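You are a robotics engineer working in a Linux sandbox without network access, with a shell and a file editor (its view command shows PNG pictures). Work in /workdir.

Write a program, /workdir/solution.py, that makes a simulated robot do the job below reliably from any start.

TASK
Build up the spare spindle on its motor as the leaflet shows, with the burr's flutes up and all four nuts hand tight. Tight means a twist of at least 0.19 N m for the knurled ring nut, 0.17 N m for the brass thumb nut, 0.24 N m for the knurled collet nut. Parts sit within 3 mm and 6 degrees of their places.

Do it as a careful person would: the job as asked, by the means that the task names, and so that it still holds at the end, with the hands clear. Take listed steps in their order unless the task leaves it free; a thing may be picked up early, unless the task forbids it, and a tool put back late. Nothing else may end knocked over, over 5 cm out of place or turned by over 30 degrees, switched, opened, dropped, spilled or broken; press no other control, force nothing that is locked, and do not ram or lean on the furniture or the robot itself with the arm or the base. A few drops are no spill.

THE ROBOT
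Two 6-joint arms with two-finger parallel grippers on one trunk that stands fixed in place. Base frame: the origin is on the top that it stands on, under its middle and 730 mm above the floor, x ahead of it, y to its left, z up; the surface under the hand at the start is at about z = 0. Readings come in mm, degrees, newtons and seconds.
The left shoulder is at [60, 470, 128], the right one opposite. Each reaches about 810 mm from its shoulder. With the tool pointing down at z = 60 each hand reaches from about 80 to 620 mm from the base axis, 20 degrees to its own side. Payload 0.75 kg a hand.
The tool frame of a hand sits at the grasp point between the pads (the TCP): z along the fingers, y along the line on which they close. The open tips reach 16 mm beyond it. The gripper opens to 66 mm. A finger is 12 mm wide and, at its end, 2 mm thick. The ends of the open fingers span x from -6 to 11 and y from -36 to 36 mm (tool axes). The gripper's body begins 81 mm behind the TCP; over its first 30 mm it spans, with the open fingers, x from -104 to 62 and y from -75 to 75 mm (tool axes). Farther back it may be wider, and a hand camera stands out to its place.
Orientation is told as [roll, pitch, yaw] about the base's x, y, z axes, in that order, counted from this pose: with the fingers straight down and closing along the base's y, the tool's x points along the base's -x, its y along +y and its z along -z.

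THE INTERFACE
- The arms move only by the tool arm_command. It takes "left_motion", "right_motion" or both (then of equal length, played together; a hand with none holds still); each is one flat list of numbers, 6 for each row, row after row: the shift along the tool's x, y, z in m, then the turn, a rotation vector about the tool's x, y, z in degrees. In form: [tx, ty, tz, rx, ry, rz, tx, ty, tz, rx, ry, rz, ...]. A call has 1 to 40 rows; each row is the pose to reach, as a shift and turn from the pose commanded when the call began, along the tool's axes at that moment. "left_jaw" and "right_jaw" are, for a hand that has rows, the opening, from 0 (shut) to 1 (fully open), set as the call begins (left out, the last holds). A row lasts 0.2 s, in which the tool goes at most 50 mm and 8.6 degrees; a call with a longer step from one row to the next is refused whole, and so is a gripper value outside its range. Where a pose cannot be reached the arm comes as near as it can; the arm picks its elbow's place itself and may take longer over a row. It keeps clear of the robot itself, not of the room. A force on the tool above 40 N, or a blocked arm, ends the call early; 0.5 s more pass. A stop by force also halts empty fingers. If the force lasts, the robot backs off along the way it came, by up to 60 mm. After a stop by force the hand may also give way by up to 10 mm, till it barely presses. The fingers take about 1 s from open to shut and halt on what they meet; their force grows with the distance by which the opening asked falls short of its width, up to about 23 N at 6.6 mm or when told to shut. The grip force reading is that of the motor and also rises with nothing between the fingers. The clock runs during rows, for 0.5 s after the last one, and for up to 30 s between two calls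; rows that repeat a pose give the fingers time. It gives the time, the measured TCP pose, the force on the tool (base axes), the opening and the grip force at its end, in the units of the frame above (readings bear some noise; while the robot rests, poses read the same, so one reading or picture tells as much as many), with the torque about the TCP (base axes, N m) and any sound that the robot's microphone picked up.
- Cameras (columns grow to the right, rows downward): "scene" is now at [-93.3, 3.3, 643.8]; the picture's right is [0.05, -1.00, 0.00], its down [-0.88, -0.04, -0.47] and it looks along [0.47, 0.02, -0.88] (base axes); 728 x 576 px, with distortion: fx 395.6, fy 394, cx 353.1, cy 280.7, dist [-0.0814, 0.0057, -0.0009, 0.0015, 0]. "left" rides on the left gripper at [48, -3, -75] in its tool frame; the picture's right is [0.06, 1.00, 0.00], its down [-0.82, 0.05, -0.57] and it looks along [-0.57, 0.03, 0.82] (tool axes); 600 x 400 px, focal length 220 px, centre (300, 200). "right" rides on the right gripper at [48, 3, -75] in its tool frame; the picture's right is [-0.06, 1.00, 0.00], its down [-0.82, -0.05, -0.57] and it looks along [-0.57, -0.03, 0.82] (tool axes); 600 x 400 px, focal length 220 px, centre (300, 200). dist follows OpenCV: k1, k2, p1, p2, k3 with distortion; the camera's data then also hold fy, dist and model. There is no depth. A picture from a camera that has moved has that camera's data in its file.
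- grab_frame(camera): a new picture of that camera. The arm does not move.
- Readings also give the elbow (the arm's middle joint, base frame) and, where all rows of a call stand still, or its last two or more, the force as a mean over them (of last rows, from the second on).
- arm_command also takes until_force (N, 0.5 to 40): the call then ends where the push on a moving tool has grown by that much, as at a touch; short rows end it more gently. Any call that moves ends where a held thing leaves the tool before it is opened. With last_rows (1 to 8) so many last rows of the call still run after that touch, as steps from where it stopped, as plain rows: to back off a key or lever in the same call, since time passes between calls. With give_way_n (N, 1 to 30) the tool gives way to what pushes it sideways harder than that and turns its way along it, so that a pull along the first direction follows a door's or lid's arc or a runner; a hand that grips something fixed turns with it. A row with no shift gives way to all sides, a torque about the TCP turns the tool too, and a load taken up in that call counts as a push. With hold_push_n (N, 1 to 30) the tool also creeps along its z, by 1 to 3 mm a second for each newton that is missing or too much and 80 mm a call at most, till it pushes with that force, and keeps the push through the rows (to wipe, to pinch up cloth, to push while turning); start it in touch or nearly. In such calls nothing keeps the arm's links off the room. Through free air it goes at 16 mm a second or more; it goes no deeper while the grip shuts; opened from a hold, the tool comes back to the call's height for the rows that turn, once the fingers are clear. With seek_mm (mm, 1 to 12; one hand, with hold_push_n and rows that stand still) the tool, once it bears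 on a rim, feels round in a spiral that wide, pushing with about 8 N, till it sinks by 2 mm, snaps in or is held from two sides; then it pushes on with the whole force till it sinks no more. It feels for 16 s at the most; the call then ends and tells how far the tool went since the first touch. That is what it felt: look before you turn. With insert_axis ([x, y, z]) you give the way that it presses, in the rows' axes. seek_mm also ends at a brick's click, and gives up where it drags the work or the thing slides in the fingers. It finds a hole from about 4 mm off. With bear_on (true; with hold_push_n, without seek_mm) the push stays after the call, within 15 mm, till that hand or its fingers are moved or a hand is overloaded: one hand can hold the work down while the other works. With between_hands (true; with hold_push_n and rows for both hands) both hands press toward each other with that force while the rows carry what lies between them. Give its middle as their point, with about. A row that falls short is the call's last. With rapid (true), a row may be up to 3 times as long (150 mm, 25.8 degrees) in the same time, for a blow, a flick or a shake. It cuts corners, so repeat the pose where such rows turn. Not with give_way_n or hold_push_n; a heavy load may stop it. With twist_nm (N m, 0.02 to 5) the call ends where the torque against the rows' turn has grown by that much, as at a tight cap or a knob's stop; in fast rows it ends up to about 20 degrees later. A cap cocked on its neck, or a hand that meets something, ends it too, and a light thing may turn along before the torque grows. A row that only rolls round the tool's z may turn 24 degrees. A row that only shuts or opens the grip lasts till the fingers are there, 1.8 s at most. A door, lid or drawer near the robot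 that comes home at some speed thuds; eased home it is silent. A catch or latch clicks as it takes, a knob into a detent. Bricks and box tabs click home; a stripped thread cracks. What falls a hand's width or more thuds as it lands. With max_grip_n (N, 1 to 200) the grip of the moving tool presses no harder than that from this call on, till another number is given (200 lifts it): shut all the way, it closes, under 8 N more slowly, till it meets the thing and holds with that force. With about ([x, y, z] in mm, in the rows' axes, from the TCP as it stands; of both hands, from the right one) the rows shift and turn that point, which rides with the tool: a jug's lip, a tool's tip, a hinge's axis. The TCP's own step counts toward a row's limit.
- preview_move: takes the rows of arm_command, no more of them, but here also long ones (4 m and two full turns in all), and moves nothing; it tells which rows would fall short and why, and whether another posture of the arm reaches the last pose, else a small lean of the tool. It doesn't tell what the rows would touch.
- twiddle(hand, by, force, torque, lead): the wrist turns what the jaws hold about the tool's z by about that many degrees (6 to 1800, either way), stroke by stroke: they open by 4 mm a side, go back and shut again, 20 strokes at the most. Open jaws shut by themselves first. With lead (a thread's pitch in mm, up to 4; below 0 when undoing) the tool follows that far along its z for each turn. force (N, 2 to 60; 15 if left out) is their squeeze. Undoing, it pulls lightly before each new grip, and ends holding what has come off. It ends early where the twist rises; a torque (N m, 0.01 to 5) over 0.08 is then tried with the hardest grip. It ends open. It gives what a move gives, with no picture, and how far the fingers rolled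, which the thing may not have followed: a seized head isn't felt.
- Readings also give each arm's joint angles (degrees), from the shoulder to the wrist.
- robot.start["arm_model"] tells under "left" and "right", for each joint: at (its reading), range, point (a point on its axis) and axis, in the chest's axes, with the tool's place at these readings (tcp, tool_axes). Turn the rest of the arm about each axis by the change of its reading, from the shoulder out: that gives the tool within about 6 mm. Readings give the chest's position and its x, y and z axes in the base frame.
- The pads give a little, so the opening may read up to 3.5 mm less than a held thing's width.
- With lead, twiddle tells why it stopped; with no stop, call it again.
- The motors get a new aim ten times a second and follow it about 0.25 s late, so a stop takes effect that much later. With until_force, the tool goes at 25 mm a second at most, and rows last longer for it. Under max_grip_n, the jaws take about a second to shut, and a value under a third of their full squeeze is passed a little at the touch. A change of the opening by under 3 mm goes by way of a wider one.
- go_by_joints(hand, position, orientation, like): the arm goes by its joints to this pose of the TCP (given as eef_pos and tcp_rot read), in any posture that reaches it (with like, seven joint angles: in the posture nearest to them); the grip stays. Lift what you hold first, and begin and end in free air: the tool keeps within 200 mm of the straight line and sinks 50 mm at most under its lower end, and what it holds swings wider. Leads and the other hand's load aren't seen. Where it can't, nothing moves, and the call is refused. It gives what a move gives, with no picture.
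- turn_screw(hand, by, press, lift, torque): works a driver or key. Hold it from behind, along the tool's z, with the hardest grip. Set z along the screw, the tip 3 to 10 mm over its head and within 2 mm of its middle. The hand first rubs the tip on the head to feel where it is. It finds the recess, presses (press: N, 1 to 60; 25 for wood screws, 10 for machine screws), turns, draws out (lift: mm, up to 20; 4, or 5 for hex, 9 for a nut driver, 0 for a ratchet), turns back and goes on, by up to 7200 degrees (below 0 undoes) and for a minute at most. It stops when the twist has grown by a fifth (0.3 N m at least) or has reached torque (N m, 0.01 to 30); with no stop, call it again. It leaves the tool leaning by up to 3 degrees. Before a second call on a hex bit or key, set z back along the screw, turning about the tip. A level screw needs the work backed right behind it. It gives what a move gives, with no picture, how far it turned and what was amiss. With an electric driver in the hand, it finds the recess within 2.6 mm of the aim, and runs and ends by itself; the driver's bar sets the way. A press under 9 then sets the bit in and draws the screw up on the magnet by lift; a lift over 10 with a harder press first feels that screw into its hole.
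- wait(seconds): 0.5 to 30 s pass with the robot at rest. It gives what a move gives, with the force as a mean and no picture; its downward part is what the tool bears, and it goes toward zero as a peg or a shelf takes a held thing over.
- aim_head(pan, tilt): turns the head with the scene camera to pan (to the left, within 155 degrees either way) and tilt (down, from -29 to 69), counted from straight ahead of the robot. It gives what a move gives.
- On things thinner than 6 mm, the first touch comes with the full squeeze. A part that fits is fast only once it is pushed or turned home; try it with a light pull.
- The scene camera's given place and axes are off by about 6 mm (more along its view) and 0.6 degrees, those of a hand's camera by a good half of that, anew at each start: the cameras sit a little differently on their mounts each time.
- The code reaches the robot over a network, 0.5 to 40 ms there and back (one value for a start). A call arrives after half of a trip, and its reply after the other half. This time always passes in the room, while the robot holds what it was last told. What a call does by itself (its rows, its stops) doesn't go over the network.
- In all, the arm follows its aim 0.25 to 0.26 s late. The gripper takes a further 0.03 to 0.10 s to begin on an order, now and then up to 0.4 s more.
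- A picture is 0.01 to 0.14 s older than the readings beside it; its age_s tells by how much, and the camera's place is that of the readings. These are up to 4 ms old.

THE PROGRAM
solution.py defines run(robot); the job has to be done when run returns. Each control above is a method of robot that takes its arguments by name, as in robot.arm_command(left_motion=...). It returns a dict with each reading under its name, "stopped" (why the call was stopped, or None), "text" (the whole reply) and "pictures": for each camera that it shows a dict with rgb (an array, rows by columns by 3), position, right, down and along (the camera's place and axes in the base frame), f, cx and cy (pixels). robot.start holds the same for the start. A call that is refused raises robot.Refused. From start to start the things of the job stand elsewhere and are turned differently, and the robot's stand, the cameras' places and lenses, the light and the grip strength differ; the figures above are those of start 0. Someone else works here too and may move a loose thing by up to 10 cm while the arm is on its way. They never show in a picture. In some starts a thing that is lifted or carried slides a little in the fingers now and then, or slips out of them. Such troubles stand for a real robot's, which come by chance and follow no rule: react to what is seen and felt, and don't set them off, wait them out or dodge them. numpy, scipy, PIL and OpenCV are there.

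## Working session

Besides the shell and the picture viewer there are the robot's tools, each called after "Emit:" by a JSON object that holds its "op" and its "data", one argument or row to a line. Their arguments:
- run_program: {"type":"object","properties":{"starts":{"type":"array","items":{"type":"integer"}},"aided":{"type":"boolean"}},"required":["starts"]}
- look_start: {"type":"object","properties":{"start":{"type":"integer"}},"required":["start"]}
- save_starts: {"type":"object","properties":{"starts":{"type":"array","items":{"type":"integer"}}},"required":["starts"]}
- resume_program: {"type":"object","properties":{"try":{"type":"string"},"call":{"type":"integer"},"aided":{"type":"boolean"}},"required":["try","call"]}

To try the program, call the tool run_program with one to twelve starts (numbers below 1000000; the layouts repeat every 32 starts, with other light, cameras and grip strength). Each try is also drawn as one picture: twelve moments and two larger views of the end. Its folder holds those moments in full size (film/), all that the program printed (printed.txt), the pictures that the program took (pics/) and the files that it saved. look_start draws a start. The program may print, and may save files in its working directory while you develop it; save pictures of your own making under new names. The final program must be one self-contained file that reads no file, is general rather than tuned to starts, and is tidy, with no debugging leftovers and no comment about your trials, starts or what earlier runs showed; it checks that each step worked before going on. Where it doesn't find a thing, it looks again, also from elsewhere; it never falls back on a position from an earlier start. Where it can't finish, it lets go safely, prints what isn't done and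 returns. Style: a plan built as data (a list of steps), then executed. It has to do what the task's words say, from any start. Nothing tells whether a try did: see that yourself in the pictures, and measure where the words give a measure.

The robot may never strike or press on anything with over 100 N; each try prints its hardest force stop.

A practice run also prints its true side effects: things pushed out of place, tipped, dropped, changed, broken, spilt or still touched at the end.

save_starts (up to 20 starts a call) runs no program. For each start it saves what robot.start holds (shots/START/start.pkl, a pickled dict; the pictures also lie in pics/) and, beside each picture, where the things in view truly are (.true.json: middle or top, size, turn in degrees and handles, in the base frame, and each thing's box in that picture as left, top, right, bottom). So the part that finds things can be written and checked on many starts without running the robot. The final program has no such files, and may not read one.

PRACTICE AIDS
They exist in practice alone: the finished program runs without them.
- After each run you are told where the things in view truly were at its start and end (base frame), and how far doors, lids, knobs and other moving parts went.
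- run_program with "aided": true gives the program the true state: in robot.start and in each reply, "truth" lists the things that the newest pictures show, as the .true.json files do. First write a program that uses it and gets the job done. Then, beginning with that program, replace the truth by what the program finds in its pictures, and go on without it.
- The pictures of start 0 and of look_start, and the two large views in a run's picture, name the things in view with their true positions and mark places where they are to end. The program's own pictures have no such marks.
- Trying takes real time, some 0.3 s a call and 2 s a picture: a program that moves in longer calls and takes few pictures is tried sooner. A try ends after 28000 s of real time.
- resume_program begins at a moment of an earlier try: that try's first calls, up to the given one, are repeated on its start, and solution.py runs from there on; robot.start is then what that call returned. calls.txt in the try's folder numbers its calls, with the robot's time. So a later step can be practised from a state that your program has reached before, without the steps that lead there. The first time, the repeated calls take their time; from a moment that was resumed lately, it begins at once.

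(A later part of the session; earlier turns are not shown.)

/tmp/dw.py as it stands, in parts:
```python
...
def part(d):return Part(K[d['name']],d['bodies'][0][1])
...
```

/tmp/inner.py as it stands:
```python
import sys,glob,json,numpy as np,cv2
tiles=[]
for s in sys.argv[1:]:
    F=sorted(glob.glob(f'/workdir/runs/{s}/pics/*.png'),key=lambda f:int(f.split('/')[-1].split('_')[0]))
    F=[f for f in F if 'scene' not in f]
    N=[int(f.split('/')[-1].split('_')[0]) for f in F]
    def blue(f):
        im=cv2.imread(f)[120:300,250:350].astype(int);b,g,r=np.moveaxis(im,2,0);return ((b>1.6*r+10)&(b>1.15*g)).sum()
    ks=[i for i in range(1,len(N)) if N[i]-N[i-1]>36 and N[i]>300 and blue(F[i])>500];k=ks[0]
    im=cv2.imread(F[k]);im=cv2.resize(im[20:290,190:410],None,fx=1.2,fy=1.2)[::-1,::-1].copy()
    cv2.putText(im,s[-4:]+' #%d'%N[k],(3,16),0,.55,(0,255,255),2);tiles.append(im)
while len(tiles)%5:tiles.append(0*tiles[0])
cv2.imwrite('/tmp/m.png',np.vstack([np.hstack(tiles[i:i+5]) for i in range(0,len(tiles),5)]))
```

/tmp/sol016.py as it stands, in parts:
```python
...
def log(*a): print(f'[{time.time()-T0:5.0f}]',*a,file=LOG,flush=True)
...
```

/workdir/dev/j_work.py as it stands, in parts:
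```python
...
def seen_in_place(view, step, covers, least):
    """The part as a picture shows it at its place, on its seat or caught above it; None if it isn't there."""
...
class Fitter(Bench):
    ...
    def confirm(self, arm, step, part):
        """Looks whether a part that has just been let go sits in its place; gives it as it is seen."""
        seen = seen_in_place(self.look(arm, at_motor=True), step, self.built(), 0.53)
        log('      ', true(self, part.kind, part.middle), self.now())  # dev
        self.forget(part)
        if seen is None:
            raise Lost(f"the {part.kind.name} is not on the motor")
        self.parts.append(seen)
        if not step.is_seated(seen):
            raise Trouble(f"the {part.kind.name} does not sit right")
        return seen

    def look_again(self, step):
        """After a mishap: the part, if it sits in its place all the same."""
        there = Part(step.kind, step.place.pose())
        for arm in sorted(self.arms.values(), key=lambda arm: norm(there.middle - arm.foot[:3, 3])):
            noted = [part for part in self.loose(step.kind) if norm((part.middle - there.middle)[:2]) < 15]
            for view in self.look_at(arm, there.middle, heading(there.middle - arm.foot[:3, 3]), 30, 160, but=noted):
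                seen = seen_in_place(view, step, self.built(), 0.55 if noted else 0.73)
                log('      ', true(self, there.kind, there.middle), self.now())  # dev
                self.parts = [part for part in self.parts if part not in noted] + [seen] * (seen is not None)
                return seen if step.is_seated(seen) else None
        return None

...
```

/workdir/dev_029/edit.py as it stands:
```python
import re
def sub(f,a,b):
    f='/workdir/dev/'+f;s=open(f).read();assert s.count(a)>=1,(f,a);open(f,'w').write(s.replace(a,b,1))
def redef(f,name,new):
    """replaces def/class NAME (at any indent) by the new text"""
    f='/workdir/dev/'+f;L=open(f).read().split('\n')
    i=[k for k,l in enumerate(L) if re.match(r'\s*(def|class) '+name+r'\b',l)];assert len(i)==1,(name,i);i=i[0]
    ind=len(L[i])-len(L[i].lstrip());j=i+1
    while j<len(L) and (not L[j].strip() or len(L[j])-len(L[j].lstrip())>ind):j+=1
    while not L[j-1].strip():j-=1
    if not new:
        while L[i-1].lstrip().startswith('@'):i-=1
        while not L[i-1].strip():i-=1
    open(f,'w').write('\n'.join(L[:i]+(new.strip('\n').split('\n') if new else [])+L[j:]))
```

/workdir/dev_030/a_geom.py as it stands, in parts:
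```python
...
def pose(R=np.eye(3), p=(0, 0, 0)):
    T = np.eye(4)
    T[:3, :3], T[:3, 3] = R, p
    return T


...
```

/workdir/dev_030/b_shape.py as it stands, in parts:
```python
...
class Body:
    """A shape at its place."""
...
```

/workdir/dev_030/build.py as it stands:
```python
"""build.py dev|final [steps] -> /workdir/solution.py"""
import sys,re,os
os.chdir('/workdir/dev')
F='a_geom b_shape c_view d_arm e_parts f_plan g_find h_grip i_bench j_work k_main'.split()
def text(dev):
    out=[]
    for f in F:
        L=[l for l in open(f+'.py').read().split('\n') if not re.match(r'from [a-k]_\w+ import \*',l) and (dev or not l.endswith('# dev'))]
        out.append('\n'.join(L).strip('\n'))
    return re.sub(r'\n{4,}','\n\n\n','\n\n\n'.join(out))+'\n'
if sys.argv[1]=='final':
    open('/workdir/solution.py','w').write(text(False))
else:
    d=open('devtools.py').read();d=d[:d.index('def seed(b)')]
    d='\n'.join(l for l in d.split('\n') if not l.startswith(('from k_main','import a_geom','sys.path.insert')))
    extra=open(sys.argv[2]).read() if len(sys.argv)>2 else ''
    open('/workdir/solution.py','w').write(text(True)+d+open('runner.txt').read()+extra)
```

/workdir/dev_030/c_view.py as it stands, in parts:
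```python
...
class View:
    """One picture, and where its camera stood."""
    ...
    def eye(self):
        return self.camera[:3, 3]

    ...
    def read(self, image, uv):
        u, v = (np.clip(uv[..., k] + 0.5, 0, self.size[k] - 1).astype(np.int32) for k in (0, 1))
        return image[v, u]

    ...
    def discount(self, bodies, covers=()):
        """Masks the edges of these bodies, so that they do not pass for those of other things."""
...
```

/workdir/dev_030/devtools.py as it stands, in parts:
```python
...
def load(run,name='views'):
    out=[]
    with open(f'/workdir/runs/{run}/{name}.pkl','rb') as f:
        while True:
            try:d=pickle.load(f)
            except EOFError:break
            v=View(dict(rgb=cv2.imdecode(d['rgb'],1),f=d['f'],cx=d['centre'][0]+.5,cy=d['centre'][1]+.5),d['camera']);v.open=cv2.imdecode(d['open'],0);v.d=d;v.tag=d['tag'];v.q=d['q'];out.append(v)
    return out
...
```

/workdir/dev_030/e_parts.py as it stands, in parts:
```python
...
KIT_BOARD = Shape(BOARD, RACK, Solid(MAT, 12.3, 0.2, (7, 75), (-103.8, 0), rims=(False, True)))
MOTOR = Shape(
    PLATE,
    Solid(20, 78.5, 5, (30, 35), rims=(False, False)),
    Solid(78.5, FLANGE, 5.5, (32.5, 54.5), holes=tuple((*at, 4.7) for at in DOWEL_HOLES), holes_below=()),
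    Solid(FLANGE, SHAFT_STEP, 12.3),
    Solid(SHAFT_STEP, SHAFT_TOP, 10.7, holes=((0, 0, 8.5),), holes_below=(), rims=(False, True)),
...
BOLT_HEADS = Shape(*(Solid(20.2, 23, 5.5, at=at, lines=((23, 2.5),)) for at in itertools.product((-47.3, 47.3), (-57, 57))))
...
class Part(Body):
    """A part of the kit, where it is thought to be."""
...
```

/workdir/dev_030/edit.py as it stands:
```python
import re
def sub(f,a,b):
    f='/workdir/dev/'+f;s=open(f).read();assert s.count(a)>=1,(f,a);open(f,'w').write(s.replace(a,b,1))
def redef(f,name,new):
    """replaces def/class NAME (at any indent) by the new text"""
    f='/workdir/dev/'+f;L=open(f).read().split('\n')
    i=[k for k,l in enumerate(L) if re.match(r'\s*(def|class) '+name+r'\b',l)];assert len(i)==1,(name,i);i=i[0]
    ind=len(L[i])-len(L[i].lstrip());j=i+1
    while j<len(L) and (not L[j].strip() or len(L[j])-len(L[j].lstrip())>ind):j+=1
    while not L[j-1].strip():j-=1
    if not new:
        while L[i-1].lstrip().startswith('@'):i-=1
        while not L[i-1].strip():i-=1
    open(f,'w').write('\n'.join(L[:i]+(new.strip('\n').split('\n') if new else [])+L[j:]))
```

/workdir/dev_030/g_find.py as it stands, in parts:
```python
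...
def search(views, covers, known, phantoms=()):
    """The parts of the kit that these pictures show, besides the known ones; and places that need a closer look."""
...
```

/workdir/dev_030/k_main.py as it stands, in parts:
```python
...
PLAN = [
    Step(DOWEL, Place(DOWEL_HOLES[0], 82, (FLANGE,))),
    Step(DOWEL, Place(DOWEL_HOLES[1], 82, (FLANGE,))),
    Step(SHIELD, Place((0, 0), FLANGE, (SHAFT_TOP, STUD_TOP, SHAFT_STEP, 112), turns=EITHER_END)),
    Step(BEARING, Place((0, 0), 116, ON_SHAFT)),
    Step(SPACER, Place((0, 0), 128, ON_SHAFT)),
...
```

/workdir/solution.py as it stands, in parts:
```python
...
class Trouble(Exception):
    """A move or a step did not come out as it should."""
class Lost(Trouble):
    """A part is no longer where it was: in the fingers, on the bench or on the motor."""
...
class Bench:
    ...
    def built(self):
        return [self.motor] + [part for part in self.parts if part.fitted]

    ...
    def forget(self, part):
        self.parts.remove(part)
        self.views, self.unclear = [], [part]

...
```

Emit:
{"op": "run_program", "data": {
  "starts": [1010,1011,1012,1013,1014,1015,1016,1017,1018,1019],
  "aided": false
}}

```text
start 1010: the program ran to its end; ended at 1060 s after 789 calls; force stops 0; side effects: none; picture: runs/030_start1010/film.png
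truly, at the start (base frame, mm): steel dowel middle [144.0, 124.0, 27.0], turned -45.0 degrees; steel dowel middle [152.0, -144.0, 27.0], turned -169.0 degrees; end shield middle [390.0, 53.0, 22.0], turned -132.0 degrees; ball bearing middle [35.0, 234.0, 6.0], turned 144.0 degrees; ball bearing middle [471.0, 213.0, 6.0], turned 93.0 degrees; brass spacer middle [410.0, 255.0, 8.0], turned -4.0 degrees; nose housing middle [264.0, 349.0, 50.0], turned 83.0 degrees; dust ring middle [300.0, -375.0, 5.0], turned -123.0 degrees; spring collet middle [397.0, -308.0, 14.0], turned 92.0 degrees; gold trimming burr middle [335.0, -260.0, 43.0], turned -90.0 degrees; knurled ring nut middle [320.0, 202.0, 18.0], turned 74.0 degrees; brass thumb nut middle [85.0, 144.0, 8.0], turned -79.0 degrees; brass thumb nut middle [367.0, -134.0, 20.0], turned -172.0 degrees; knurled collet nut middle [285.0, -209.0, 24.0], turned -77.0 degrees; spindle motor middle [240.0, 30.0, 114.0], turned -90.0 degrees; spindle kit board middle [255.0, 30.0, 12.0], turned -90.0 degrees
truly, at the end (base frame, mm): steel dowel middle [268.0, 58.0, 97.0], turned -161.0 degrees; end shield middle [240.0, 30.0, 105.0], turned -90.0 degrees; nose housing middle [239.0, 30.0, 142.0], turned 90.0 degrees; dust ring middle [240.0, 30.0, 185.0], turned -143.0 degrees; spring collet middle [240.0, 30.0, 215.0], turned 99.0 degrees; gold trimming burr middle [240.0, 31.0, 233.0], turned -49.0 degrees; brass thumb nut middle [240.0, 79.0, 188.0], turned -63.0 degrees; brass thumb nut middle [240.0, -19.0, 188.0], turned -152.0 degrees; knurled collet nut middle [240.0, 30.0, 220.0], turned -88.0 degrees; spindle leaflet middle [524.0, -270.0, 133.0], turned -90.0 degrees
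The spindle is built up.

start 1011: the program ran to its end; ended at 1178 s after 836 calls; force stops 0; side effects: none; picture: runs/030_start1011/film.png
truly, at the start (base frame, mm): steel dowel middle [253.0, -197.0, 27.0], turned -141.0 degrees; steel dowel middle [218.0, -67.0, 27.0], turned -136.0 degrees; end shield middle [483.0, 137.0, 18.0], turned -170.0 degrees; ball bearing middle [372.0, 252.0, 18.0], turned -115.0 degrees; ball bearing middle [483.0, 329.0, 6.0], turned -139.0 degrees; brass spacer middle [131.0, 145.0, 8.0], turned 1.0 degrees; nose housing middle [136.0, 325.0, 38.0], turned 21.0 degrees; dust ring middle [491.0, -10.0, 5.0], turned 131.0 degrees; spring collet middle [379.0, 4.0, 26.0], turned 7.0 degrees; gold trimming burr middle [385.0, -260.0, 43.0], turned -90.0 degrees; knurled ring nut middle [303.0, -333.0, 6.0], turned 133.0 degrees; brass thumb nut middle [399.0, -295.0, 20.0], turned 179.0 degrees; brass thumb nut middle [191.0, -190.0, 20.0], turned -114.0 degrees; knurled collet nut middle [428.0, -340.0, 12.0], turned -73.0 degrees; spindle motor middle [290.0, 30.0, 114.0], turned -90.0 degrees; spindle kit board middle [305.0, 30.0, 12.0], turned -90.0 degrees
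truly, at the end (base frame, mm): steel dowel middle [261.0, 2.0, 97.0], turned -153.0 degrees; end shield middle [289.0, 31.0, 105.0], turned 90.0 degrees; nose housing middle [289.0, 30.0, 142.0], turned 90.0 degrees; dust ring middle [289.0, 30.0, 185.0], turned 146.0 degrees; spring collet middle [290.0, 30.0, 215.0], turned 83.0 degrees; gold trimming burr middle [290.0, 30.0, 233.0], turned -30.0 degrees; brass thumb nut middle [289.0, -19.0, 188.0], turned 92.0 degrees; brass thumb nut middle [290.0, 79.0, 188.0], turned -76.0 degrees; knurled collet nut middle [290.0, 30.0, 220.0], turned 85.0 degrees; spindle leaflet middle [575.0, -302.0, 133.0], turned -92.0 degrees
The spindle is built up.

start 1012: the program ran to its end; ended at 1285 s after 900 calls; force stops 0; side effects: none; picture: runs/030_start1012/film.png
truly, at the start (base frame, mm): steel dowel middle [266.0, -308.0, 27.0], turned -15.0 degrees; steel dowel middle [303.0, -83.0, 27.0], turned 26.0 degrees; end shield middle [208.0, 416.0, 18.0], turned 42.0 degrees; ball bearing middle [332.0, 391.0, 12.0], turned 167.0 degrees; ball bearing middle [577.0, 238.0, 6.0], turned -164.0 degrees; brass spacer middle [403.0, 414.0, 8.0], turned -127.0 degrees; nose housing middle [92.0, 113.0, 29.0], turned 111.0 degrees; dust ring middle [277.0, -257.0, 17.0], turned 89.0 degrees; spring collet middle [388.0, -297.0, 26.0], turned 140.0 degrees; gold trimming burr middle [385.0, -260.0, 43.0], turned -90.0 degrees; knurled ring nut middle [126.0, -244.0, 6.0], turned -135.0 degrees; brass thumb nut middle [424.0, -16.0, 20.0], turned 152.0 degrees; brass thumb nut middle [449.0, -238.0, 11.0], turned -91.0 degrees; knurled collet nut middle [288.0, -348.0, 12.0], turned -77.0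 degrees; spindle motor middle [290.0, 30.0, 114.0], turned -90.0 degrees; spindle kit board middle [305.0, 30.0, 12.0], turned -90.0 degrees
truly, at the end (base frame, mm): steel dowel middle [262.0, 2.0, 97.0], turned 36.0 degrees; steel dowel middle [318.0, 58.0, 97.0], turned -120.0 degrees; end shield middle [290.0, 30.0, 105.0], turned 90.0 degrees; nose housing middle [290.0, 30.0, 142.0], turned -90.0 degrees; dust ring middle [290.0, 30.0, 185.0], turned 69.0 degrees; spring collet middle [290.0, 30.0, 215.0], turned 150.0 degrees; gold trimming burr middle [290.0, 30.0, 233.0], turned -20.0 degrees; brass thumb nut middle [290.0, 79.0, 188.0], turned -110.0 degrees; brass thumb nut middle [290.0, -19.0, 188.0], turned -90.0 degrees; knurled collet nut middle [290.0, 30.0, 220.0], turned 17.0 degrees; spindle leaflet middle [575.0, -275.0, 133.0], turned -91.0 degrees
The spindle is built up.

start 1013: the program ran to its end; ended at 1140 s after 841 calls; force stops 0; side effects: none; picture: runs/030_start1013/film.png
truly, at the start (base frame, mm): steel dowel middle [483.0, 53.0, 15.0], turned 107.0 degrees; steel dowel middle [387.0, -337.0, 15.0], turned -163.0 degrees; end shield middle [265.0, 222.0, 23.0], turned -134.0 degrees; ball bearing middle [452.0, 300.0, 13.0], turned -113.0 degrees; ball bearing middle [67.0, 163.0, 6.0], turned -76.0 degrees; brass spacer middle [478.0, 142.0, 8.0], turned -8.0 degrees; nose housing middle [299.0, 419.0, 38.0], turned -178.0 degrees; dust ring middle [322.0, -119.0, 17.0], turned 51.0 degrees; spring collet middle [244.0, -113.0, 26.0], turned 72.0 degrees; gold trimming burr middle [385.0, -260.0, 43.0], turned -90.0 degrees; knurled ring nut middle [249.0, -245.0, 18.0], turned 97.0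 degrees; brass thumb nut middle [451.0, 50.0, 11.0], turned -96.0 degrees; brass thumb nut middle [159.0, -254.0, 8.0], turned -161.0 degrees; knurled collet nut middle [434.0, -240.0, 24.0], turned 85.0 degrees; spindle motor middle [290.0, 30.0, 114.0], turned -90.0 degrees; spindle kit board middle [305.0, 30.0, 12.0], turned -90.0 degrees
truly, at the end (base frame, mm): steel dowel middle [261.0, 2.0, 97.0], turned -128.0 degrees; end shield middle [289.0, 31.0, 105.0], turned -90.0 degrees; nose housing middle [289.0, 30.0, 142.0], turned 90.0 degrees; dust ring middle [290.0, 31.0, 185.0], turned 81.0 degrees; spring collet middle [289.0, 30.0, 215.0], turned 80.0 degrees; gold trimming burr middle [289.0, 30.0, 233.0], turned -30.0 degrees; brass thumb nut middle [289.0, 79.0, 188.0], turned -118.0 degrees; brass thumb nut middle [289.0, -19.0, 188.0], turned -146.0 degrees; knurled collet nut middle [289.0, 30.0, 220.0], turned 148.0 degrees; spindle leaflet middle [573.0, -276.0, 133.0], turned -90.0 degrees
The spindle is built up.

start 1014: the program ran to its end; ended at 1196 s after 838 calls; force stops 0; side effects: none; picture: runs/030_start1014/film.png
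truly, at the start (base frame, mm): steel dowel middle [440.0, -236.0, 15.0], turned 174.0 degrees; steel dowel middle [333.0, -222.0, 27.0], turned -4.0 degrees; end shield middle [306.0, 194.0, 23.0], turned 18.0 degrees; ball bearing middle [472.0, 276.0, 6.0], turned 51.0 degrees; ball bearing middle [158.0, 250.0, 13.0], turned 155.0 degrees; brass spacer middle [182.0, 405.0, 8.0], turned 109.0 degrees; nose housing middle [471.0, 102.0, 38.0], turned 81.0 degrees; dust ring middle [74.0, -76.0, 5.0], turned -74.0 degrees; spring collet middle [264.0, -299.0, 26.0], turned 144.0 degrees; gold trimming burr middle [385.0, -260.0, 43.0], turned -90.0 degrees; knurled ring nut middle [338.0, -138.0, 18.0], turned 137.0 degrees; brass thumb nut middle [428.0, -273.0, 20.0], turned -43.0 degrees; brass thumb nut middle [216.0, -257.0, 20.0], turned -75.0 degrees; knurled collet nut middle [228.0, -170.0, 24.0], turned -8.0 degrees; spindle motor middle [290.0, 30.0, 114.0], turned -90.0 degrees; spindle kit board middle [305.0, 30.0, 12.0], turned -90.0 degrees
truly, at the end (base frame, mm): steel dowel middle [261.0, 3.0, 97.0], turned 166.0 degrees; steel dowel middle [318.0, 59.0, 97.0], turned -74.0 degrees; end shield middle [289.0, 31.0, 105.0], turned -90.0 degrees; nose housing middle [289.0, 31.0, 142.0], turned 90.0 degrees; dust ring middle [289.0, 32.0, 185.0], turned 31.0 degrees; spring collet middle [290.0, 31.0, 215.0], turned 111.0 degrees; gold trimming burr middle [290.0, 31.0, 233.0], turned -80.0 degrees; brass thumb nut middle [289.0, -18.0, 188.0], turned -78.0 degrees; brass thumb nut middle [290.0, 80.0, 188.0], turned -32.0 degrees; knurled collet nut middle [290.0, 31.0, 220.0], turned -45.0 degrees; spindle leaflet middle [574.0, -270.0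, 133.0], turned -90.0 degrees
Setback: the steel dowel is not on the motor.
Setback: the knurled collet nut is not where it was.
The spindle is built up.

start 1015: the program ran to its end; ended at 1313 s after 925 calls; force stops 0; side effects: none; picture: runs/030_start1015/film.png
truly, at the start (base frame, mm): steel dowel middle [451.0, -84.0, 4.0], turned 90.0 degrees; steel dowel middle [185.0, 99.0, 27.0], turned -135.0 degrees; end shield middle [146.0, 236.0, 19.0], turned 61.0 degrees; ball bearing middle [207.0, 413.0, 6.0], turned -26.0 degrees; ball bearing middle [471.0, 421.0, 6.0], turned -160.0 degrees; brass spacer middle [469.0, 316.0, 8.0], turned -149.0 degrees; nose housing middle [502.0, 10.0, 29.0], turned 83.0 degrees; dust ring middle [439.0, -269.0, 15.0], turned -127.0 degrees; spring collet middle [160.0, -138.0, 8.0], turned -98.0 degrees; gold trimming burr middle [385.0, -260.0, 43.0], turned -90.0 degrees; knurled ring nut middle [256.0, -251.0, 18.0], turned 22.0 degrees; brass thumb nut middle [194.0, -188.0, 20.0], turned 39.0 degrees; brass thumb nut middle [268.0, -340.0, 8.0], turned 62.0 degrees; knurled collet nut middle [412.0, -333.0, 12.0], turned -127.0 degrees; spindle motor middle [290.0, 30.0, 114.0], turned -90.0 degrees; spindle kit board middle [305.0, 30.0, 12.0], turned -90.0 degrees
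truly, at the end (base frame, mm): steel dowel middle [262.0, 2.0, 97.0], turned -167.0 degrees; steel dowel middle [318.0, 58.0, 97.0], turned 126.0 degrees; end shield middle [290.0, 30.0, 105.0], turned 90.0 degrees; nose housing middle [290.0, 30.0, 142.0], turned 90.0 degrees; dust ring middle [290.0, 30.0, 185.0], turned -61.0 degrees; spring collet middle [290.0, 30.0, 215.0], turned 92.0 degrees; gold trimming burr middle [290.0, 29.0, 233.0], turned -20.0 degrees; brass thumb nut middle [290.0, 79.0, 188.0], turned 54.0 degrees; brass thumb nut middle [290.0, -19.0, 188.0], turned 62.0 degrees; knurled collet nut middle [290.0, 30.0, 220.0], turned 76.0 degrees; spindle leaflet middle [574.0, -270.0, 133.0], turned -90.0 degrees
Setback: the ball bearing is not where it was.
The spindle is built up.

start 1016: the program ran to its end; ended at 1333 s after 966 calls; force stops 0; side effects: none; picture: runs/030_start1016/film.png
truly, at the start (base frame, mm): steel dowel middle [363.0, -327.0, 4.0], turned 0.0 degrees; steel dowel middle [251.0, -217.0, 27.0], turned -167.0 degrees; end shield middle [460.0, 346.0, 19.0], turned -96.0 degrees; ball bearing middle [324.0, 378.0, 15.0], turned -96.0 degrees; ball bearing middle [215.0, 342.0, 18.0], turned -129.0 degrees; brass spacer middle [152.0, 276.0, 8.0], turned 102.0 degrees; nose housing middle [337.0, 258.0, 50.0], turned -118.0 degrees; dust ring middle [249.0, -114.0, 17.0], turned 5.0 degrees; spring collet middle [333.0, -94.0, 26.0], turned -23.0 degrees; gold trimming burr middle [385.0, -260.0, 43.0], turned -90.0 degrees; knurled ring nut middle [409.0, -315.0, 15.0], turned 158.0 degrees; brass thumb nut middle [127.0, 206.0, 8.0], turned 49.0 degrees; brass thumb nut middle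 [388.0, 43.0, 20.0], turned -53.0 degrees; knurled collet nut middle [240.0, -327.0, 12.0], turned 112.0 degrees; spindle motor middle [290.0, 30.0, 114.0], turned -90.0 degrees; spindle kit board middle [305.0, 30.0, 12.0], turned -90.0 degrees
truly, at the end (base frame, mm): steel dowel middle [262.0, 3.0, 97.0], turned 132.0 degrees; steel dowel middle [318.0, 58.0, 97.0], turned 128.0 degrees; end shield middle [290.0, 30.0, 105.0], turned -90.0 degrees; nose housing middle [290.0, 30.0, 142.0], turned -90.0 degrees; dust ring middle [290.0, 31.0, 185.0], turned 11.0 degrees; spring collet middle [290.0, 31.0, 215.0], turned -9.0 degrees; gold trimming burr middle [290.0, 31.0, 233.0], turned -7.0 degrees; brass thumb nut middle [290.0, 80.0, 188.0], turned 34.0 degrees; brass thumb nut middle [290.0, -18.0, 188.0], turned -74.0 degrees; knurled collet nut middle [290.0, 31.0, 220.0], turned 64.0 degrees; spindle leaflet middle [551.0, -263.0, 133.0], turned -90.0 degrees
Setback: the steel dowel does not go into its place.
Setback: the ball bearing is not where it was.
The spindle is built up.

start 1017: the program ran to its end; ended at 1176 s after 847 calls; force stops 0; side effects: none; picture: runs/030_start1017/film.png
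truly, at the start (base frame, mm): steel dowel middle [323.0, -308.0, 27.0], turned 54.0 degrees; steel dowel middle [473.0, 20.0, 15.0], turned -176.0 degrees; end shield middle [448.0, 195.0, 21.0], turned 145.0 degrees; ball bearing middle [169.0, 198.0, 16.0], turned 99.0 degrees; ball bearing middle [392.0, 381.0, 14.0], turned -19.0 degrees; brass spacer middle [307.0, 323.0, 20.0], turned 22.0 degrees; nose housing middle [255.0, 195.0, 50.0], turned -90.0 degrees; dust ring middle [387.0, -21.0, 17.0], turned -10.0 degrees; spring collet middle [453.0, -169.0, 14.0], turned -133.0 degrees; gold trimming burr middle [385.0, -260.0, 43.0], turned -90.0 degrees; knurled ring nut middle [429.0, -236.0, 18.0], turned 171.0 degrees; brass thumb nut middle [447.0, 54.0, 8.0], turned 35.0 degrees; brass thumb nut middle [156.0, 128.0, 8.0], turned -63.0 degrees; knurled collet nut middle [259.0, -289.0, 24.0], turned -122.0 degrees; spindle motor middle [290.0, 30.0, 114.0], turned -90.0 degrees; spindle kit board middle [305.0, 30.0, 12.0], turned -90.0 degrees
truly, at the end (base frame, mm): steel dowel middle [317.0, 59.0, 97.0], turned 79.0 degrees; end shield middle [289.0, 31.0, 105.0], turned 90.0 degrees; nose housing middle [289.0, 30.0, 142.0], turned -90.0 degrees; dust ring middle [289.0, 31.0, 185.0], turned 65.0 degrees; spring collet middle [289.0, 30.0, 215.0], turned -97.0 degrees; gold trimming burr middle [289.0, 30.0, 233.0], turned -19.0 degrees; brass thumb nut middle [290.0, -18.0, 188.0], turned -97.0 degrees; brass thumb nut middle [290.0, 80.0, 188.0], turned -115.0 degrees; knurled collet nut middle [290.0, 31.0, 220.0], turned 65.0 degrees; spindle leaflet middle [579.0, -285.0, 133.0], turned -90.0 degrees
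Setback: the brass thumb nut slipped from the fingers.
The spindle is built up.

start 1018: the program ran to its end; ended at 1541 s after 1052 calls; force stops 0; side effects: none; picture: runs/030_start1018/film.png
truly, at the start (base frame, mm): steel dowel middle [194.0, -94.0, 27.0], turned 170.0 degrees; steel dowel middle [451.0, -99.0, 4.0], turned -89.0 degrees; end shield middle [398.0, 216.0, 23.0], turned -5.0 degrees; ball bearing middle [56.0, 328.0, 6.0], turned -90.0 degrees; ball bearing middle [228.0, 237.0, 18.0], turned 63.0 degrees; brass spacer middle [250.0, 409.0, 8.0], turned -32.0 degrees; nose housing middle [465.0, 338.0, 38.0], turned -148.0 degrees; dust ring middle [279.0, -370.0, 5.0], turned 177.0 degrees; spring collet middle [427.0, -36.0, 26.0], turned -156.0 degrees; gold trimming burr middle [385.0, -260.0, 43.0], turned -90.0 degrees; knurled ring nut middle [308.0, -159.0, 18.0], turned 63.0 degrees; brass thumb nut middle [464.0, 21.0, 8.0], turned -28.0 degrees; brass thumb nut middle [197.0, -198.0, 20.0], turned 167.0 degrees; knurled collet nut middle [274.0, -270.0, 24.0], turned -57.0 degrees; spindle motor middle [290.0, 30.0, 114.0], turned -90.0 degrees; spindle kit board middle [305.0, 30.0, 12.0], turned -90.0 degrees
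truly, at the end (base frame, mm): steel dowel middle [262.0, 2.0, 97.0], turned 153.0 degrees; end shield middle [290.0, 30.0, 105.0], turned -90.0 degrees; nose housing middle [290.0, 30.0, 142.0], turned 90.0 degrees; dust ring middle [290.0, 30.0, 185.0], turned 156.0 degrees; spring collet middle [290.0, 30.0, 215.0], turned -152.0 degrees; gold trimming burr middle [290.0, 30.0, 233.0], turned -103.0 degrees; brass thumb nut middle [290.0, -19.0, 188.0], turned -49.0 degrees; brass thumb nut middle [290.0, 79.0, 188.0], turned 178.0 degrees; knurled collet nut middle [290.0, 30.0, 220.0], turned -97.0 degrees; spindle leaflet middle [565.0, -234.0, 133.0], turned -90.0 degrees
Setback: the end shield is not where it was.
Setback: the end shield slipped from the fingers.
Setback: the end shield slipped from the fingers.
The spindle is built up.

start 1019: the program ran to its end; ended at 1201 s after 875 calls; force stops 0; side effects: none; picture: runs/030_start1019/film.png
truly, at the start (base frame, mm): steel dowel middle [161.0, -106.0, 27.0], turned 17.0 degrees; steel dowel middle [258.0, -306.0, 27.0], turned -14.0 degrees; end shield middle [254.0, 341.0, 23.0], turned -33.0 degrees; ball bearing middle [384.0, 74.0, 6.0], turned -116.0 degrees; ball bearing middle [465.0, 233.0, 6.0], turned 87.0 degrees; brass spacer middle [37.0, 323.0, 8.0], turned 130.0 degrees; nose housing middle [100.0, 221.0, 50.0], turned -48.0 degrees; dust ring middle [332.0, -284.0, 17.0], turned 87.0 degrees; spring collet middle [134.0, -229.0, 26.0], turned 154.0 degrees; gold trimming burr middle [285.0, -260.0, 43.0], turned -90.0 degrees; knurled ring nut middle [331.0, -144.0, 18.0], turned 171.0 degrees; brass thumb nut middle [211.0, -131.0, 20.0], turned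 106.0 degrees; brass thumb nut middle [230.0, -73.0, 20.0], turned -98.0 degrees; knurled collet nut middle [243.0, -264.0, 24.0], turned 37.0 degrees; spindle motor middle [190.0, 30.0, 114.0], turned -90.0 degrees; spindle leaflet middle [478.0, -250.0, 133.0], turned -88.0 degrees
truly, at the end (base frame, mm): steel dowel middle [218.0, 58.0, 97.0], turned -58.0 degrees; end shield middle [190.0, 29.0, 105.0], turned -90.0 degrees; nose housing middle [190.0, 29.0, 142.0], turned -90.0 degrees; dust ring middle [190.0, 29.0, 185.0], turned 167.0 degrees; spring collet middle [190.0, 29.0, 215.0], turned 158.0 degrees; gold trimming burr middle [190.0, 29.0, 233.0], turned -55.0 degrees; brass thumb nut middle [190.0, -19.0, 188.0], turned 86.0 degrees; brass thumb nut middle [190.0, 79.0, 188.0], turned -138.0 degrees; knurled collet nut middle [190.0, 30.0, 220.0], turned 116.0 degrees; spindle leaflet middle [478.0, -250.0, 133.0], turned -88.0 degrees; yellow tray middle [370.0, -755.0, 27.0], turned -90.0 degrees
The spindle is built up.
```

```bash
cd /workdir; python /tmp/inner.py $(for s in $(seq 1010 1019); do echo 030_start$s; done); ls runs/030_start1014/pics/*.png | head -40 | xargs -n1 basename | xargs
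```

```text
000_left.png 000_right.png 000_scene.png 002_scene.png 007_scene.png 009_left.png 012_left.png 014_left.png 017_left.png 019_left.png 023_right.png 026_right.png 028_right.png 031_right.png 033_right.png 036_right.png 038_right.png 043_left.png 054_left.png 075_left.png 079_right.png 081_right.png 084_right.png 091_right.png 112_right.png 116_left.png 118_left.png 121_left.png 129_left.png 175_left.png 177_left.png 180_left.png 186_left.png 216_left.png 218_left.png 221_left.png 224_left.png 232_left.png 255_left.png 257_left.png
```

View /tmp/m.png

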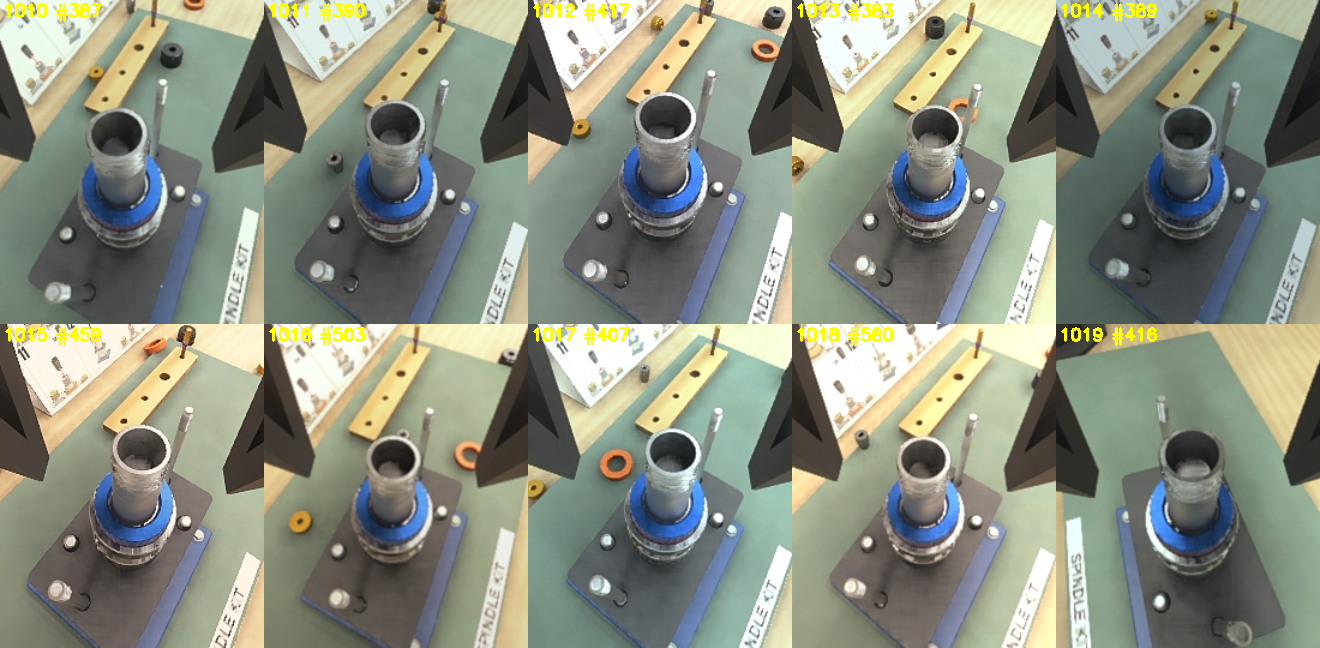

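```bash
cd /workdir; python - <<'E'
import cv2,numpy as np
a=[cv2.imread(f'runs/030_start1014/pics/{n}.png')[::-1,::-1] for n in('112_right','116_left')]
cv2.imwrite('/tmp/m.png',np.hstack(a))
E
```

```text
(no output)
```

View /tmp/m.png

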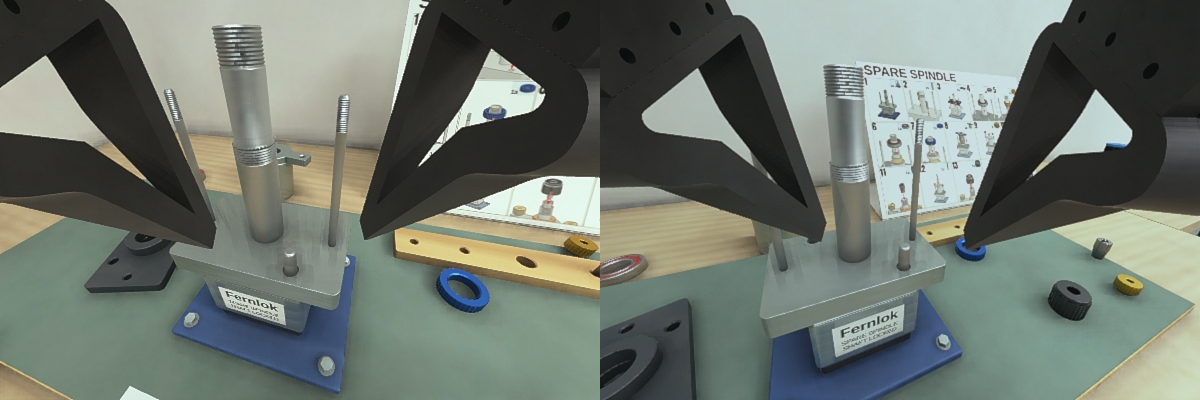

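```bash
cd /workdir; python - <<'E'
import glob,re,collections,numpy as np
C=collections.defaultdict(list);A=[]
for f in sorted(glob.glob('runs/02[1-8]_*/log.txt')):
    L=open(f).read().split('\n');name=None;tr=False
    for i,l in enumerate(L):
        m=re.search(r'== ([a-z ]+) \(',l)
        if m:name=m.group(1);tr=False
        if 'TROUBLE' in l:tr=l[7:70]
        if ' grip ' in l:tr=False
        m=re.search(r'sits ([\d.]+) ([\d.]+) \[(.*?)\]',l)
        if m:
            t=re.search(r'TRUE \[(.*?)\]',L[i+1])
            if tr:A.append((name,float(m.group(1)),float(m.group(2)),np.round(np.fromstring(m.group(3),sep=' ')).tolist(),t and ' '.join(t.group(1).split()),f[5:17]))
            else:C[name].append(float(m.group(2)))
for k,v in C.items():print(k,len(v),np.sort(v)[:8],np.median(v))
for a in sorted(A):print(a)
E
```

```text
steel dowel 138 [0.6  0.6  0.61 0.62 0.65 0.65 0.66 0.68] 0.87
end shield 69 [0.72 0.73 0.74 0.74 0.77 0.77 0.77 0.79] 0.86
ball bearing 138 [0.71 0.72 0.73 0.73 0.73 0.74 0.75 0.76] 0.875
brass spacer 69 [0.75 0.79 0.79 0.8  0.81 0.82 0.83 0.83] 0.91
knurled ring nut 69 [0.79 0.8  0.85 0.85 0.85 0.86 0.87 0.87] 0.94
nose housing 71 [0.54 0.73 0.79 0.79 0.82 0.82 0.82 0.83] 0.89
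dust ring 67 [0.76 0.81 0.86 0.87 0.87 0.88 0.88 0.89] 0.97
spring collet 67 [0.62 0.62 0.64 0.65 0.67 0.68 0.69 0.69] 0.78
gold trimming burr 67 [0.6  0.65 0.67 0.7  0.72 0.73 0.73 0.74] 0.81
knurled collet nut 67 [0.7  0.73 0.75 0.76 0.76 0.76 0.77 0.78] 0.87
('ball bearing', 0.33, 0.35, [-0.0, -0.0, 191.0], '-182. 177. 6.', '023_start105')
('ball bearing', 0.33, 0.47, [-0.0, -3.0, 192.0], '-75. 312. 18.', '027_start248')
('ball bearing', 0.35, 0.44, [-0.0, 0.0, 191.0], '432. -49. 6.', '027_start221')
('brass spacer', 0.42, 0.49, [-0.0, -1.0, 209.0], '85. 216. 20.', '028_start265')
('brass spacer', 0.9, 0.9, [0.0, 0.0, 128.0], '0. 0. 136.', '024_start155')
('brass thumb nut', 0.16, 0.28, [0.0, -49.0, 183.0], '0. 49. 188.', '027_start248')
('brass thumb nut', 0.44, 0.44, [0.0, -49.0, 181.0], '-3. -37. 191.', '023_start100')
('brass thumb nut', 0.45, 0.46, [-0.0, -49.0, 184.0], '-3. -37. 191.', '023_start100')
('end shield', 0.22, 0.31, [0.0, 1.0, 194.0], '188. 228. 18.', '023_start46/')
('end shield', 0.24, 0.38, [0.0, -1.0, 140.0], '258. 178. 11.', '023_start51/')
('end shield', 0.26, 0.37, [-0.0, -1.0, 183.0], '261. 112. 11.', '024_start144')
('end shield', 0.28, 0.43, [-1.0, 1.0, 177.0], '74. 167. 23.', '021_start63/')
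('end shield', 0.32, 0.33, [0.0, -0.0, 182.0], '76. 172. 23.', '021_start63/')
('gold trimming burr', 0.34, 0.38, [-0.0, -0.0, 229.0], '-183. 62. 31.', '028_start244')
('knurled collet nut', 0.54, 0.54, [1.0, 1.0, 207.0], '-12. -246. 24.', '027_start248')
('knurled ring nut', 0.57, 0.57, [0.0, -0.0, 156.0], '290. -86. 6.', '025_start173')
('knurled ring nut', 0.63, 0.63, [0.0, -0.0, 156.0], '290. -86. 6.', '025_start173')
('nose housing', 0.28, 0.28, [-0.0, -0.0, 105.0], '51. 320. 50.', '024_start146')
('nose housing', 0.33, 0.33, [-0.0, -0.0, 105.0], '-73. 194. 41.', '024_start155')
('nose housing', 0.58, 0.71, [0.0, -1.0, 125.0], '0. -1. 162.', '021_start28/')
('nose housing', 0.67, 0.73, [0.0, -0.0, 124.0], '0. -1. 162.', '021_start63/')
('spring collet', 0.25, 0.27, [-1.0, -0.0, 212.0], '60. -173. 20.', '021_start28/')
('spring collet', 0.27, 0.41, [-0.0, 1.0, 217.0], '14. -276. 20.', '021_start38/')
('spring collet', 0.28, 0.28, [-0.0, -0.0, 202.0], '60. -173. 20.', '021_start28/')
('spring collet', 0.31, 0.31, [0.0, -0.0, 202.0], '-142. -194. 8.', '025_start175')
('spring collet', 0.4, 0.4, [-1.0, 2.0, 201.0], '41. -80. 20.', '026_start220')
('spring collet', 0.76, 0.76, [-1.0, 2.0, 202.0], '0. 2. 215.', '026_start220')
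('steel dowel', 0.11, 0.15, [28.0, 28.0, 92.0], '-229. 127. 15.', '023_start46/')
('steel dowel', 0.11, 0.27, [28.0, 27.0, 87.0], '162. -264. 4.', '025_start174')
('steel dowel', 0.15, 0.23, [-29.0, -29.0, 87.0], '28. 28. 97.', '025_start186')
('steel dowel', 0.16, 0.34, [-28.0, -28.0, 98.0], '28. 28. 97.', '024_start151')
('steel dowel', 0.16, 0.36, [-29.0, -29.0, 86.0], '28. 28. 97.', '027_start248')
('steel dowel', 0.17, 0.34, [-29.0, -29.0, 86.0], '28. 28. 97.', '024_start151')
('steel dowel', 0.28, 0.43, [-29.0, -29.0, 92.0], '28. 28. 97.', '027_start248')
('steel dowel', 0.93, 0.93, [-28.0, -28.0, 82.0], '-28. -28. 97.', '021_start54/')
('steel dowel', 0.93, 0.93, [-28.0, -28.0, 82.0], '-28. -28. 97.', '024_start146')
('steel dowel', 0.97, 0.97, [-28.0, -28.0, 82.0], '-28. -28. 97.', '021_start63/')
('steel dowel', 1.07, 1.07, [-28.0, -28.0, 82.0], '-28. -28. 97.', '024_start152')
```

```bash
cd /workdir; export OPENBLAS_NUM_THREADS=1; cat > /tmp/absent.py <<'E'
import sys,os,glob;sys.path.insert(0,'/workdir/dev');os.chdir('/tmp')
from devtools import *
import j_work,collections
got=[]
j_work.log=lambda *a:got.append(a);j_work.keep=lambda *a,**k:None
R=collections.defaultdict(list)
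for f in sorted(glob.glob('/workdir/runs/02[4-8]_*/views.pkl')):
    n=0
    with open(f,'rb') as h:
        while True:
            try:d=pickle.load(h)
            except Exception:break
            if d['tag']!='after':continue
            name=d['bodies'][0][0] if 'bodies' in d else d['more']['bodies'][0][0]
            n+=name=='steel dowel'
            k={'steel dowel':1 if n==1 else None,'dust ring':12,'spring collet':13}.get(name)
            if k is None or abs(d['bodies'][0][1][2,3]-PLAN[k-1].place.seat)>2:continue
            v=View(dict(rgb=cv2.imdecode(d['rgb'],1),f=d['f'],cx=d['centre'][0]+.5,cy=d['centre'][1]+.5),d['camera']);v.open=cv2.imdecode(d['open'],0)
            B=[Body(MOTOR,np.eye(4))]+[Part(s.kind,s.place.pose(0,s.thread and s.thread.home)) for s in PLAN[:k]]
            v.discount([Body(MOTOR,np.eye(4)),Body(KIT_BOARD,np.eye(4)),Body(BOLT_HEADS,np.eye(4))],B[1:])
            j_work.seen_in_place(v,PLAN[k],B,0.5);R[PLAN[k].kind.name].append(got[-1][1:3])
for k,v in R.items():
    v=np.array(v);print(k,len(v),'seat',np.sort(v[:,0])[-6:],'any',np.sort(v[:,1])[-6:])
E
timeout 550 python /tmp/absent.py
```

```text
steel dowel 46 seat [0.1  0.1  0.1  0.31 0.41 0.49] any [0.1  0.1  0.49 0.49 0.61 0.82]
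spring collet 46 seat [0.34 0.36 0.36 0.37 0.37 0.42] any [0.36 0.36 0.37 0.37 0.38 0.42]
gold trimming burr 48 seat [0.44 0.45 0.47 0.51 0.52 0.53] any [0.45 0.47 0.47 0.51 0.52 0.53]
```

```bash
cd /workdir/dev; grep -n "Lost\b" *.py | grep -v "raise Lost" | head; grep -n "class Trouble" -A12 *.py | head -20; python - <<'E'
from edit import sub
sub('j_work.py','''        self.forget(part)
        if seen is None:
            raise Lost(f"the {part.kind.name} is not on the motor")
        self.parts.append(seen)
''','''        if seen is None:
            raise Trouble(f"the {part.kind.name} cannot be made out on the motor")
        self.forget(part)
        self.parts.append(seen)
''')
sub('j_work.py','''                seen = seen_in_place(view, step, self.built(), 0.55 if noted else 0.73)
''','''                seen = seen_in_place(view, step, self.built(), 0.55 if noted else 0.64 if step.kind.width < 20 else 0.73)
''')
E
cd ..; python dev/build.py final; python /tmp/lint.py | head -5; diff final_030.py solution.py; python -c "import solution"
```

```text
d_arm.py:41:class Lost(Trouble):
d_arm.py:37:class Trouble(Exception):
d_arm.py-38-    """A move or a step did not come out as it should."""
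d_arm.py-39-
d_arm.py-40-
d_arm.py-41-class Lost(Trouble):
d_arm.py-42-    """A part is no longer where it was: in the fingers, on the bench or on the motor."""
d_arm.py-43-
d_arm.py-44-
d_arm.py-45-class Hopeless(Trouble):
d_arm.py-46-    """Every way that is known has been tried."""
d_arm.py-47-
d_arm.py-48-
d_arm.py-49-def link_pose(which, amount):
unused def __post_init__
unused local edges step
unused local edges eye
attrs never read set()
2378 lines; longest 125 ; >125: 0
2080d2079
<         self.forget(part)
2082c2081,2082
<             raise Lost(f"the {part.kind.name} is not on the motor")
---
>             raise Trouble(f"the {part.kind.name} cannot be made out on the motor")
>         self.forget(part)
2094c2094
<                 seen = seen_in_place(view, step, self.built(), 0.55 if noted else 0.73)
---
>                 seen = seen_in_place(view, step, self.built(), 0.55 if noted else 0.64 if step.kind.width < 20 else 0.73)
```

```bash
cd /workdir; rm -rf dev_031; cp -r dev dev_031; cp solution.py final_031.py
```

```text
(no output)
```

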